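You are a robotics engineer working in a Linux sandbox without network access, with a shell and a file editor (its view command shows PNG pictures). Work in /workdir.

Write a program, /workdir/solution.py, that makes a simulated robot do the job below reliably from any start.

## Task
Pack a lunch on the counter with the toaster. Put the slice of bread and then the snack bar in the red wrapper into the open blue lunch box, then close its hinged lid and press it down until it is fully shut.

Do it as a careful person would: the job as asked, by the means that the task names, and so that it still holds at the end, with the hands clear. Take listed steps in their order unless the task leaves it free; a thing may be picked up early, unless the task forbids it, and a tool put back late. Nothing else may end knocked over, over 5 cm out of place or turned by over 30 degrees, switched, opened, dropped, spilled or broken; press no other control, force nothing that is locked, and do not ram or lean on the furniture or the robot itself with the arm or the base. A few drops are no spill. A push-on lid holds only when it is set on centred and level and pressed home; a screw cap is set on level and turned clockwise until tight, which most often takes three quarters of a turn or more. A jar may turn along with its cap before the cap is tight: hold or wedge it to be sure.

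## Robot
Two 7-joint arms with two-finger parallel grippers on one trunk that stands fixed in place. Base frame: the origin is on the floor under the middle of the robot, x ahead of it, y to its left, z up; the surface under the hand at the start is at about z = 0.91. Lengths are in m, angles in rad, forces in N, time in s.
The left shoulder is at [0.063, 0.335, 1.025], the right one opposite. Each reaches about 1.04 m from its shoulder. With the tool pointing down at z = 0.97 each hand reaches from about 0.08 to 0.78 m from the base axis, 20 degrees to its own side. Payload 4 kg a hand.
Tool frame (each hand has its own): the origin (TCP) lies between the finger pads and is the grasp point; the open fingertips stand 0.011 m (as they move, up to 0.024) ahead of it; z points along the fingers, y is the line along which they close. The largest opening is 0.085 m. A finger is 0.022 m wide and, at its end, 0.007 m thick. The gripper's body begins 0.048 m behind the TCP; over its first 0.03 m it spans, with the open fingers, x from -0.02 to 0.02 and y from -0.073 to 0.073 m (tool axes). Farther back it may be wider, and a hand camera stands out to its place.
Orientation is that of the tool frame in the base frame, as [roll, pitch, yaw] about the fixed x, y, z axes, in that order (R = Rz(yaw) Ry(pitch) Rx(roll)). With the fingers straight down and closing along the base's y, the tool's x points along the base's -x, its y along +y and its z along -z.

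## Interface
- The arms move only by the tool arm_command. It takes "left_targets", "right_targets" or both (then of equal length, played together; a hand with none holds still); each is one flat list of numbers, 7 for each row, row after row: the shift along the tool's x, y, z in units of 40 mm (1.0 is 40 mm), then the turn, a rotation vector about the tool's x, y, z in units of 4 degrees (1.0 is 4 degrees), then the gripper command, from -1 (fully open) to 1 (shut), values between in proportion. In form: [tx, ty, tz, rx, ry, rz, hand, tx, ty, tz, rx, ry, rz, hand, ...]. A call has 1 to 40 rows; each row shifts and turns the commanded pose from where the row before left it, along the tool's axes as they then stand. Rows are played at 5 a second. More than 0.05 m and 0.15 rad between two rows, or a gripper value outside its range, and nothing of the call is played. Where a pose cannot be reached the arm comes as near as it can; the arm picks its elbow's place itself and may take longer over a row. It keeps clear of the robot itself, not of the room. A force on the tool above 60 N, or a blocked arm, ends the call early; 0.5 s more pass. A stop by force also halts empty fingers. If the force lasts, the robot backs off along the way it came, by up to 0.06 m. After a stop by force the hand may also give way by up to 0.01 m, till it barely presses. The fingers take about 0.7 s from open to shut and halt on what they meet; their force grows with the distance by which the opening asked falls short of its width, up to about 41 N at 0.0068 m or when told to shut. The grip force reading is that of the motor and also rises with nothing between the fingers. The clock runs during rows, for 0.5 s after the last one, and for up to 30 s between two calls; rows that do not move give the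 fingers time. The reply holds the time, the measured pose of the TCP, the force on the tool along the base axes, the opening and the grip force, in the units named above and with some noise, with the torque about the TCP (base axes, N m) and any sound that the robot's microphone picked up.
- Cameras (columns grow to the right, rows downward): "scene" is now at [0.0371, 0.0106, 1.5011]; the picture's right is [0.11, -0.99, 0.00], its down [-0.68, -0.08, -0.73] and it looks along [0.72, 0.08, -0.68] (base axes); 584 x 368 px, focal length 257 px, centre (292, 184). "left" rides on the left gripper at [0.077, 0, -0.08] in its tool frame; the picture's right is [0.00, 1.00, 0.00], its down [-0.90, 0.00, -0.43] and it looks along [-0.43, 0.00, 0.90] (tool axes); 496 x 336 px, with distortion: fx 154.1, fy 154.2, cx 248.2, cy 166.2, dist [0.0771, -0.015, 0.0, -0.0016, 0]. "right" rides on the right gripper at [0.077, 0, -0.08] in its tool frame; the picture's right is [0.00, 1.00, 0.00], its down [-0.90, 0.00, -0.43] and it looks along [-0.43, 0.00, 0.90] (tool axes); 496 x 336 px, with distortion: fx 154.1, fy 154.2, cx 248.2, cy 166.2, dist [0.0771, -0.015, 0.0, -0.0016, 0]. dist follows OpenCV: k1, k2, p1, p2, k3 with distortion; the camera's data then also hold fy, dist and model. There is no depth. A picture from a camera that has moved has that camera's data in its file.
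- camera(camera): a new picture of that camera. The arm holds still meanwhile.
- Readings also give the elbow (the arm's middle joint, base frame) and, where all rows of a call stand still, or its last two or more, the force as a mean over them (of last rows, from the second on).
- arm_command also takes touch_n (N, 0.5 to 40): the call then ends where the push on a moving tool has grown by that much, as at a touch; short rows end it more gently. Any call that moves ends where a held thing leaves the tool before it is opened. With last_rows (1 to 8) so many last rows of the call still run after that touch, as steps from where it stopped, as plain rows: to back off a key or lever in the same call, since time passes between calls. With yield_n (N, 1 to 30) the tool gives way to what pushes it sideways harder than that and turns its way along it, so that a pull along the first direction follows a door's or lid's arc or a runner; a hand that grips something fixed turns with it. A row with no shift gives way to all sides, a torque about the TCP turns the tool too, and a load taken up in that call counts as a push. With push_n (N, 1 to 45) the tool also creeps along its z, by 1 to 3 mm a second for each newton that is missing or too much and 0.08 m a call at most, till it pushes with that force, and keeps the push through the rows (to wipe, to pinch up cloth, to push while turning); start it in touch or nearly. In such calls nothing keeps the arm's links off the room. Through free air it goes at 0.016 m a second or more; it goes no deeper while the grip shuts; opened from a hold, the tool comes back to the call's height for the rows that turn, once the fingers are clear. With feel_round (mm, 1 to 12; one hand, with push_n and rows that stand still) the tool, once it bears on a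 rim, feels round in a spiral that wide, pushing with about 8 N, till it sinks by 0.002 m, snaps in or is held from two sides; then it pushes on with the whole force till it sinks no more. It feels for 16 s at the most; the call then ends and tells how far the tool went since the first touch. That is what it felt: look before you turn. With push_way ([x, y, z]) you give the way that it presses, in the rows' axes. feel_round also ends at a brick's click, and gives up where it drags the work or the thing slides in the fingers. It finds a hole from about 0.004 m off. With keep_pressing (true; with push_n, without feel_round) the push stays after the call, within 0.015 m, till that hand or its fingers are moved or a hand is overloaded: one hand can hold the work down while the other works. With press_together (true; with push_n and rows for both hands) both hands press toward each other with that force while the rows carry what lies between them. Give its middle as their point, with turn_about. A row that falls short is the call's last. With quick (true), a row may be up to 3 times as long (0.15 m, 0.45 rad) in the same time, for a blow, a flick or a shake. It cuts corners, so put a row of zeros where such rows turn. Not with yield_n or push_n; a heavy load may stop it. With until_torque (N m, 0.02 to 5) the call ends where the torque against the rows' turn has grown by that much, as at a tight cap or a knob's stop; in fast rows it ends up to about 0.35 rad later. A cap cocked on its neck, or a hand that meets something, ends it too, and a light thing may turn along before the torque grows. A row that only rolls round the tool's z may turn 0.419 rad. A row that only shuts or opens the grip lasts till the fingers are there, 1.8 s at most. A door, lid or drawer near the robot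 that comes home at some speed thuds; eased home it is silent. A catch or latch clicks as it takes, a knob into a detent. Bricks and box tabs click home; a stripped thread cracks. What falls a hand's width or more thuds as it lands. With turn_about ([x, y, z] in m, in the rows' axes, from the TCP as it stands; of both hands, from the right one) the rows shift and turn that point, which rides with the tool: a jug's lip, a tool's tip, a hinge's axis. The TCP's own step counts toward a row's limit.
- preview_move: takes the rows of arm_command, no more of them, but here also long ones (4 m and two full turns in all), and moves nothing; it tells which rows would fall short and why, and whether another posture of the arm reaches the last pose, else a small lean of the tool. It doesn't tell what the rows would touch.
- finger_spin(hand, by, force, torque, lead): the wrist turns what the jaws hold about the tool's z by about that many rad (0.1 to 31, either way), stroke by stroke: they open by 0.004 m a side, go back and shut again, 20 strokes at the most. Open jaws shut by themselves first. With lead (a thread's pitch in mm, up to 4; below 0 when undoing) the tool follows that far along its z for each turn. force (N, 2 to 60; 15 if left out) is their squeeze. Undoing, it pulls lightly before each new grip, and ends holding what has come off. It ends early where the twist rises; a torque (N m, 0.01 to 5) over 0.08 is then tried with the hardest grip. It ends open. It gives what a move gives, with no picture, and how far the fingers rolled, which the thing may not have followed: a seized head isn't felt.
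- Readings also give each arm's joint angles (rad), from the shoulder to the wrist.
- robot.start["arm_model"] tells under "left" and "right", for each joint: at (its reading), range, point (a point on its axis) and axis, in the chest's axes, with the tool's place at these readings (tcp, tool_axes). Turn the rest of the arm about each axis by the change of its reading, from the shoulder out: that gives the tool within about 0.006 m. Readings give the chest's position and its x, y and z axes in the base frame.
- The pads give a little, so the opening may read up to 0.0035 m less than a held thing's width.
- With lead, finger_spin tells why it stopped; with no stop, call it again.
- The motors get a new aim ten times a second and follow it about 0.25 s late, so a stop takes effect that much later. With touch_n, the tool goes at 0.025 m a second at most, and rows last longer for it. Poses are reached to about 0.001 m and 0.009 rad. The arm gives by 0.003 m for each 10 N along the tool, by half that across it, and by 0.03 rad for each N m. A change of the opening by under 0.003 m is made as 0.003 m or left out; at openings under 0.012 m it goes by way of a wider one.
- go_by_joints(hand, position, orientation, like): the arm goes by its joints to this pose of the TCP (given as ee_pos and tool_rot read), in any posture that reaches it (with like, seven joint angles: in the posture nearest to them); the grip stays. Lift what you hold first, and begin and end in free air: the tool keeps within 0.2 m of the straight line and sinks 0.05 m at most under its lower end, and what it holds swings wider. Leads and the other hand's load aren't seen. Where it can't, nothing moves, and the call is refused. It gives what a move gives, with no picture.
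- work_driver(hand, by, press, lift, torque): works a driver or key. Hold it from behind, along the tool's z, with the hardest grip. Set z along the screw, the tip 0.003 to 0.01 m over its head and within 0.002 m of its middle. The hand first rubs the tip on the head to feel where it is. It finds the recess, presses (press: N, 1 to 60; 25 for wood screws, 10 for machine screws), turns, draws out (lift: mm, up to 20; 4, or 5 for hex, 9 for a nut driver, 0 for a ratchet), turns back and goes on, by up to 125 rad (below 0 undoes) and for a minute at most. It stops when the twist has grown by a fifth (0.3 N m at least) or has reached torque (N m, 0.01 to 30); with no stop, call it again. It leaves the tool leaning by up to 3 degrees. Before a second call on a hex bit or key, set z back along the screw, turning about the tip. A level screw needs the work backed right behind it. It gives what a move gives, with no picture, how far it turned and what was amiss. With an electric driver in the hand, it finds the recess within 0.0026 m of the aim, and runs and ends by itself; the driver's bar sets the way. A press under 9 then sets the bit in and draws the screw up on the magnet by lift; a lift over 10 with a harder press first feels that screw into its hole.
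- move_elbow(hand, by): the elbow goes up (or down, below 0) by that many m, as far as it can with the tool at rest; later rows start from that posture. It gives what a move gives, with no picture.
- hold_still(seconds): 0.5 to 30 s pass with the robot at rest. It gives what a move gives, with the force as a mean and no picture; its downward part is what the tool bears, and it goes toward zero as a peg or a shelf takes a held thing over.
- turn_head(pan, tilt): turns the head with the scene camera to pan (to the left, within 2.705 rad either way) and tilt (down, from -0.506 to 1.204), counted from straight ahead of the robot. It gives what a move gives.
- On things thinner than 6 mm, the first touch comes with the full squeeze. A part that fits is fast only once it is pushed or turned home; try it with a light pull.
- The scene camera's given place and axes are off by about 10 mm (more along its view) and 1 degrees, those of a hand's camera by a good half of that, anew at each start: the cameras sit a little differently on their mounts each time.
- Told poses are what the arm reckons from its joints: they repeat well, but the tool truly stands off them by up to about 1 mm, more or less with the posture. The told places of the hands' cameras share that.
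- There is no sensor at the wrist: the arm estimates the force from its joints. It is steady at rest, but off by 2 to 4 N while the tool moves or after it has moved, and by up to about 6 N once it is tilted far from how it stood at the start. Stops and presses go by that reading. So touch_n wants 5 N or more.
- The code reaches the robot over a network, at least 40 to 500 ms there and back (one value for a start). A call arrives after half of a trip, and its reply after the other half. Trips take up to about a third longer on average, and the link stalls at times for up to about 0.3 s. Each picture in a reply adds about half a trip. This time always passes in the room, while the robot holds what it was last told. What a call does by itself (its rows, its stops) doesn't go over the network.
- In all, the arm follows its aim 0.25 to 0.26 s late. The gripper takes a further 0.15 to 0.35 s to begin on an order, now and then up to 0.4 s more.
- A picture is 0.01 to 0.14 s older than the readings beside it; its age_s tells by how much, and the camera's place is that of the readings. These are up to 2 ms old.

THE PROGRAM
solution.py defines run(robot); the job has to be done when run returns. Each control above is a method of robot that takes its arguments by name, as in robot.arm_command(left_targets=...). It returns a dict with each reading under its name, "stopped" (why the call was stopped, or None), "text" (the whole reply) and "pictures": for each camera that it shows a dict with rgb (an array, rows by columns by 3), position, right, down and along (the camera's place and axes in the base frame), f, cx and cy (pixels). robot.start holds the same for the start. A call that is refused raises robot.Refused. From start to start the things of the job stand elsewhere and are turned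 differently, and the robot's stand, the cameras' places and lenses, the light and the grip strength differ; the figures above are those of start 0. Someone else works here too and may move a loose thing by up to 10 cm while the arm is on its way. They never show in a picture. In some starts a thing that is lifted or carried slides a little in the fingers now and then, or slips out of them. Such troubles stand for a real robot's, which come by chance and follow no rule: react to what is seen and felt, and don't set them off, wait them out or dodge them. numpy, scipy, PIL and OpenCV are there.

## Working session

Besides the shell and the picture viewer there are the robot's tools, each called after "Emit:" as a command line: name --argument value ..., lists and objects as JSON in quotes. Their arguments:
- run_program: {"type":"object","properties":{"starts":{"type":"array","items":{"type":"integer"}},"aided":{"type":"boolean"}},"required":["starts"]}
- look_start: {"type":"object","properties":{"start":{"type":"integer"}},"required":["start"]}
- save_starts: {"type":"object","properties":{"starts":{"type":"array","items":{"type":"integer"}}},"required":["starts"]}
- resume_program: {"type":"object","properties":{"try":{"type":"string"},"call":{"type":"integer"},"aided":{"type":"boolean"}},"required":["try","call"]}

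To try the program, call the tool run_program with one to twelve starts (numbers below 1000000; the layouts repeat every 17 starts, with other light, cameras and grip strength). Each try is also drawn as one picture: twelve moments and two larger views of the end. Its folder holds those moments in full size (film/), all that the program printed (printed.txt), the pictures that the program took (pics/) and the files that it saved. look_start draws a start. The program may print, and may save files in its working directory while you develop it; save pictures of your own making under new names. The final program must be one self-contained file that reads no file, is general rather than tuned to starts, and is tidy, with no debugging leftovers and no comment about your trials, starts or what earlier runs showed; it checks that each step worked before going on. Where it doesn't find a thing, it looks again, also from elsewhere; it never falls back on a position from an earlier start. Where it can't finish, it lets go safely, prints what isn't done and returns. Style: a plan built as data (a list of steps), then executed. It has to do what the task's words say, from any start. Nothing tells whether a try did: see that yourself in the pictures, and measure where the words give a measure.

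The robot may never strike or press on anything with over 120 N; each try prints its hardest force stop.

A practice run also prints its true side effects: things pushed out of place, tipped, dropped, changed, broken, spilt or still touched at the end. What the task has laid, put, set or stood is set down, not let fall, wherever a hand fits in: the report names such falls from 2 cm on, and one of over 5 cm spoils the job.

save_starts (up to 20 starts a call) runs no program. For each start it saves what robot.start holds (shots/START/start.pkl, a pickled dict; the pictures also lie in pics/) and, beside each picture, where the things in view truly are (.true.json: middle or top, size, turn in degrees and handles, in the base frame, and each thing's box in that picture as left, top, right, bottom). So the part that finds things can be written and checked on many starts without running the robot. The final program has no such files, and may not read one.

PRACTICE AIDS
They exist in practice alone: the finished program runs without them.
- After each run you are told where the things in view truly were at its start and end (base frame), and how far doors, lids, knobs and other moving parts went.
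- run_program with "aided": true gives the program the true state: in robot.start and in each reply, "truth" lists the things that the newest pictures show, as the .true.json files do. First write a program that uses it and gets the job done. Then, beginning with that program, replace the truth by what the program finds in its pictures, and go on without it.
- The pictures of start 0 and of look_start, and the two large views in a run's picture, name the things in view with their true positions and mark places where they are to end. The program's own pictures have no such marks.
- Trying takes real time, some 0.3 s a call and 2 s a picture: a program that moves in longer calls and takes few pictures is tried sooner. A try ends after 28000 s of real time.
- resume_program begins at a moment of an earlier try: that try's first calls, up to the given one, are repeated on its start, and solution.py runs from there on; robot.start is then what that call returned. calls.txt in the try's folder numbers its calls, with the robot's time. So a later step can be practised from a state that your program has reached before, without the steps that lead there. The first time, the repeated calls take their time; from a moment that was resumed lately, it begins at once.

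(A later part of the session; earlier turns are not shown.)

View /workdir/my/end_043.png

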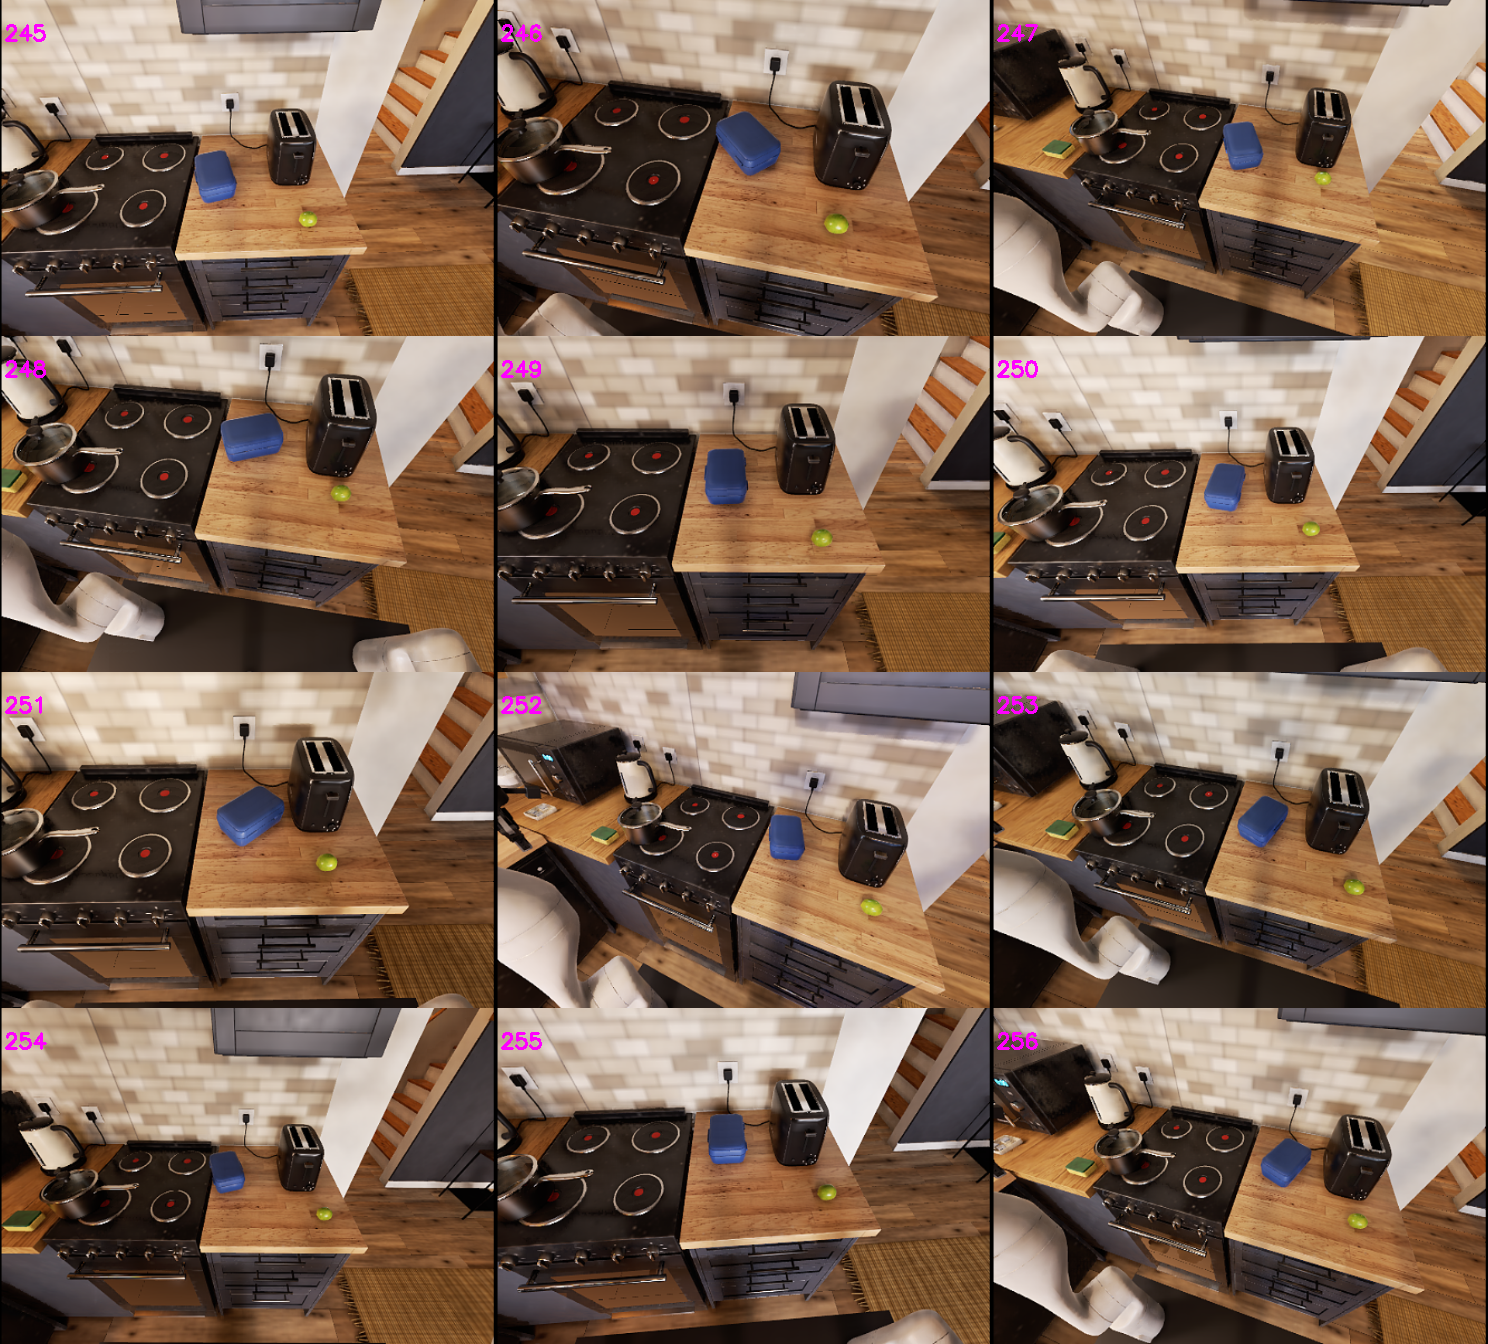

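View /workdir/my/setbacks_043.png

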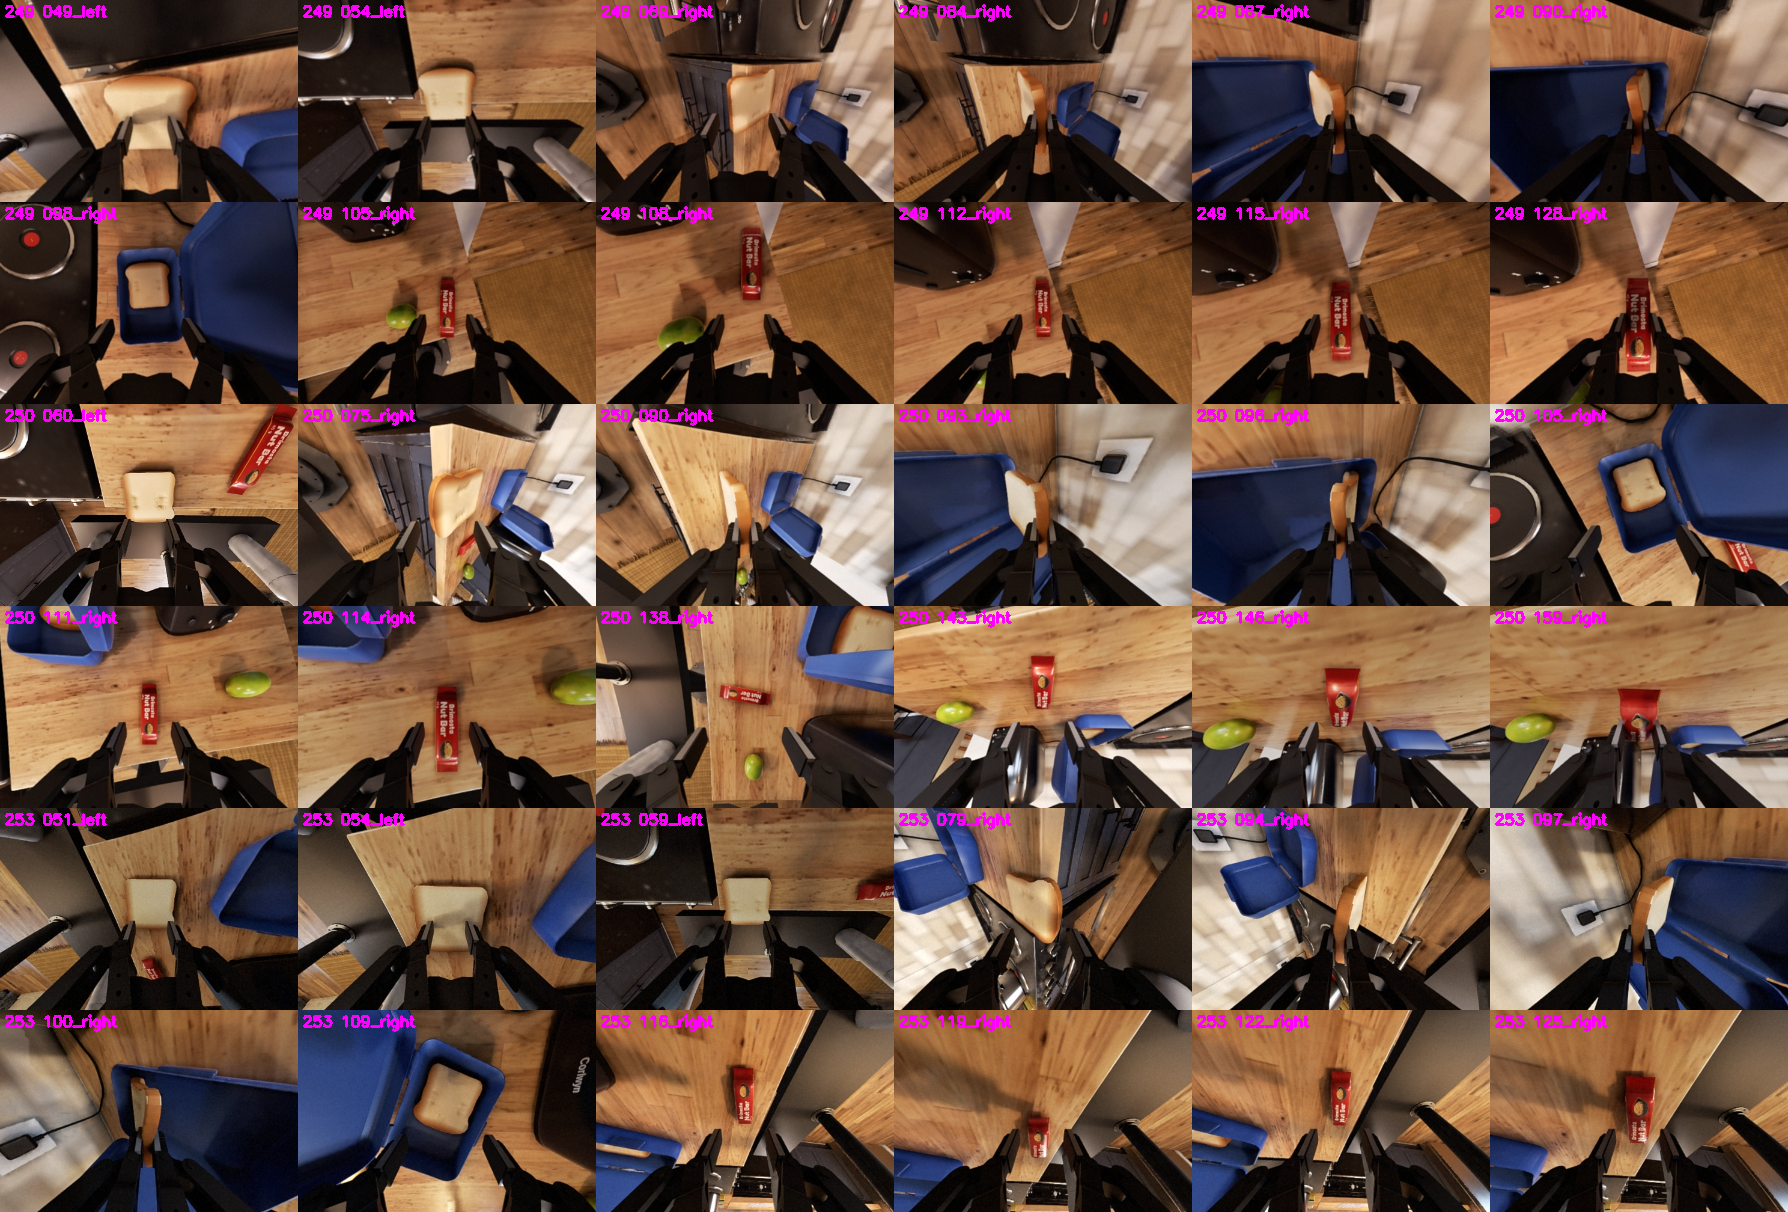

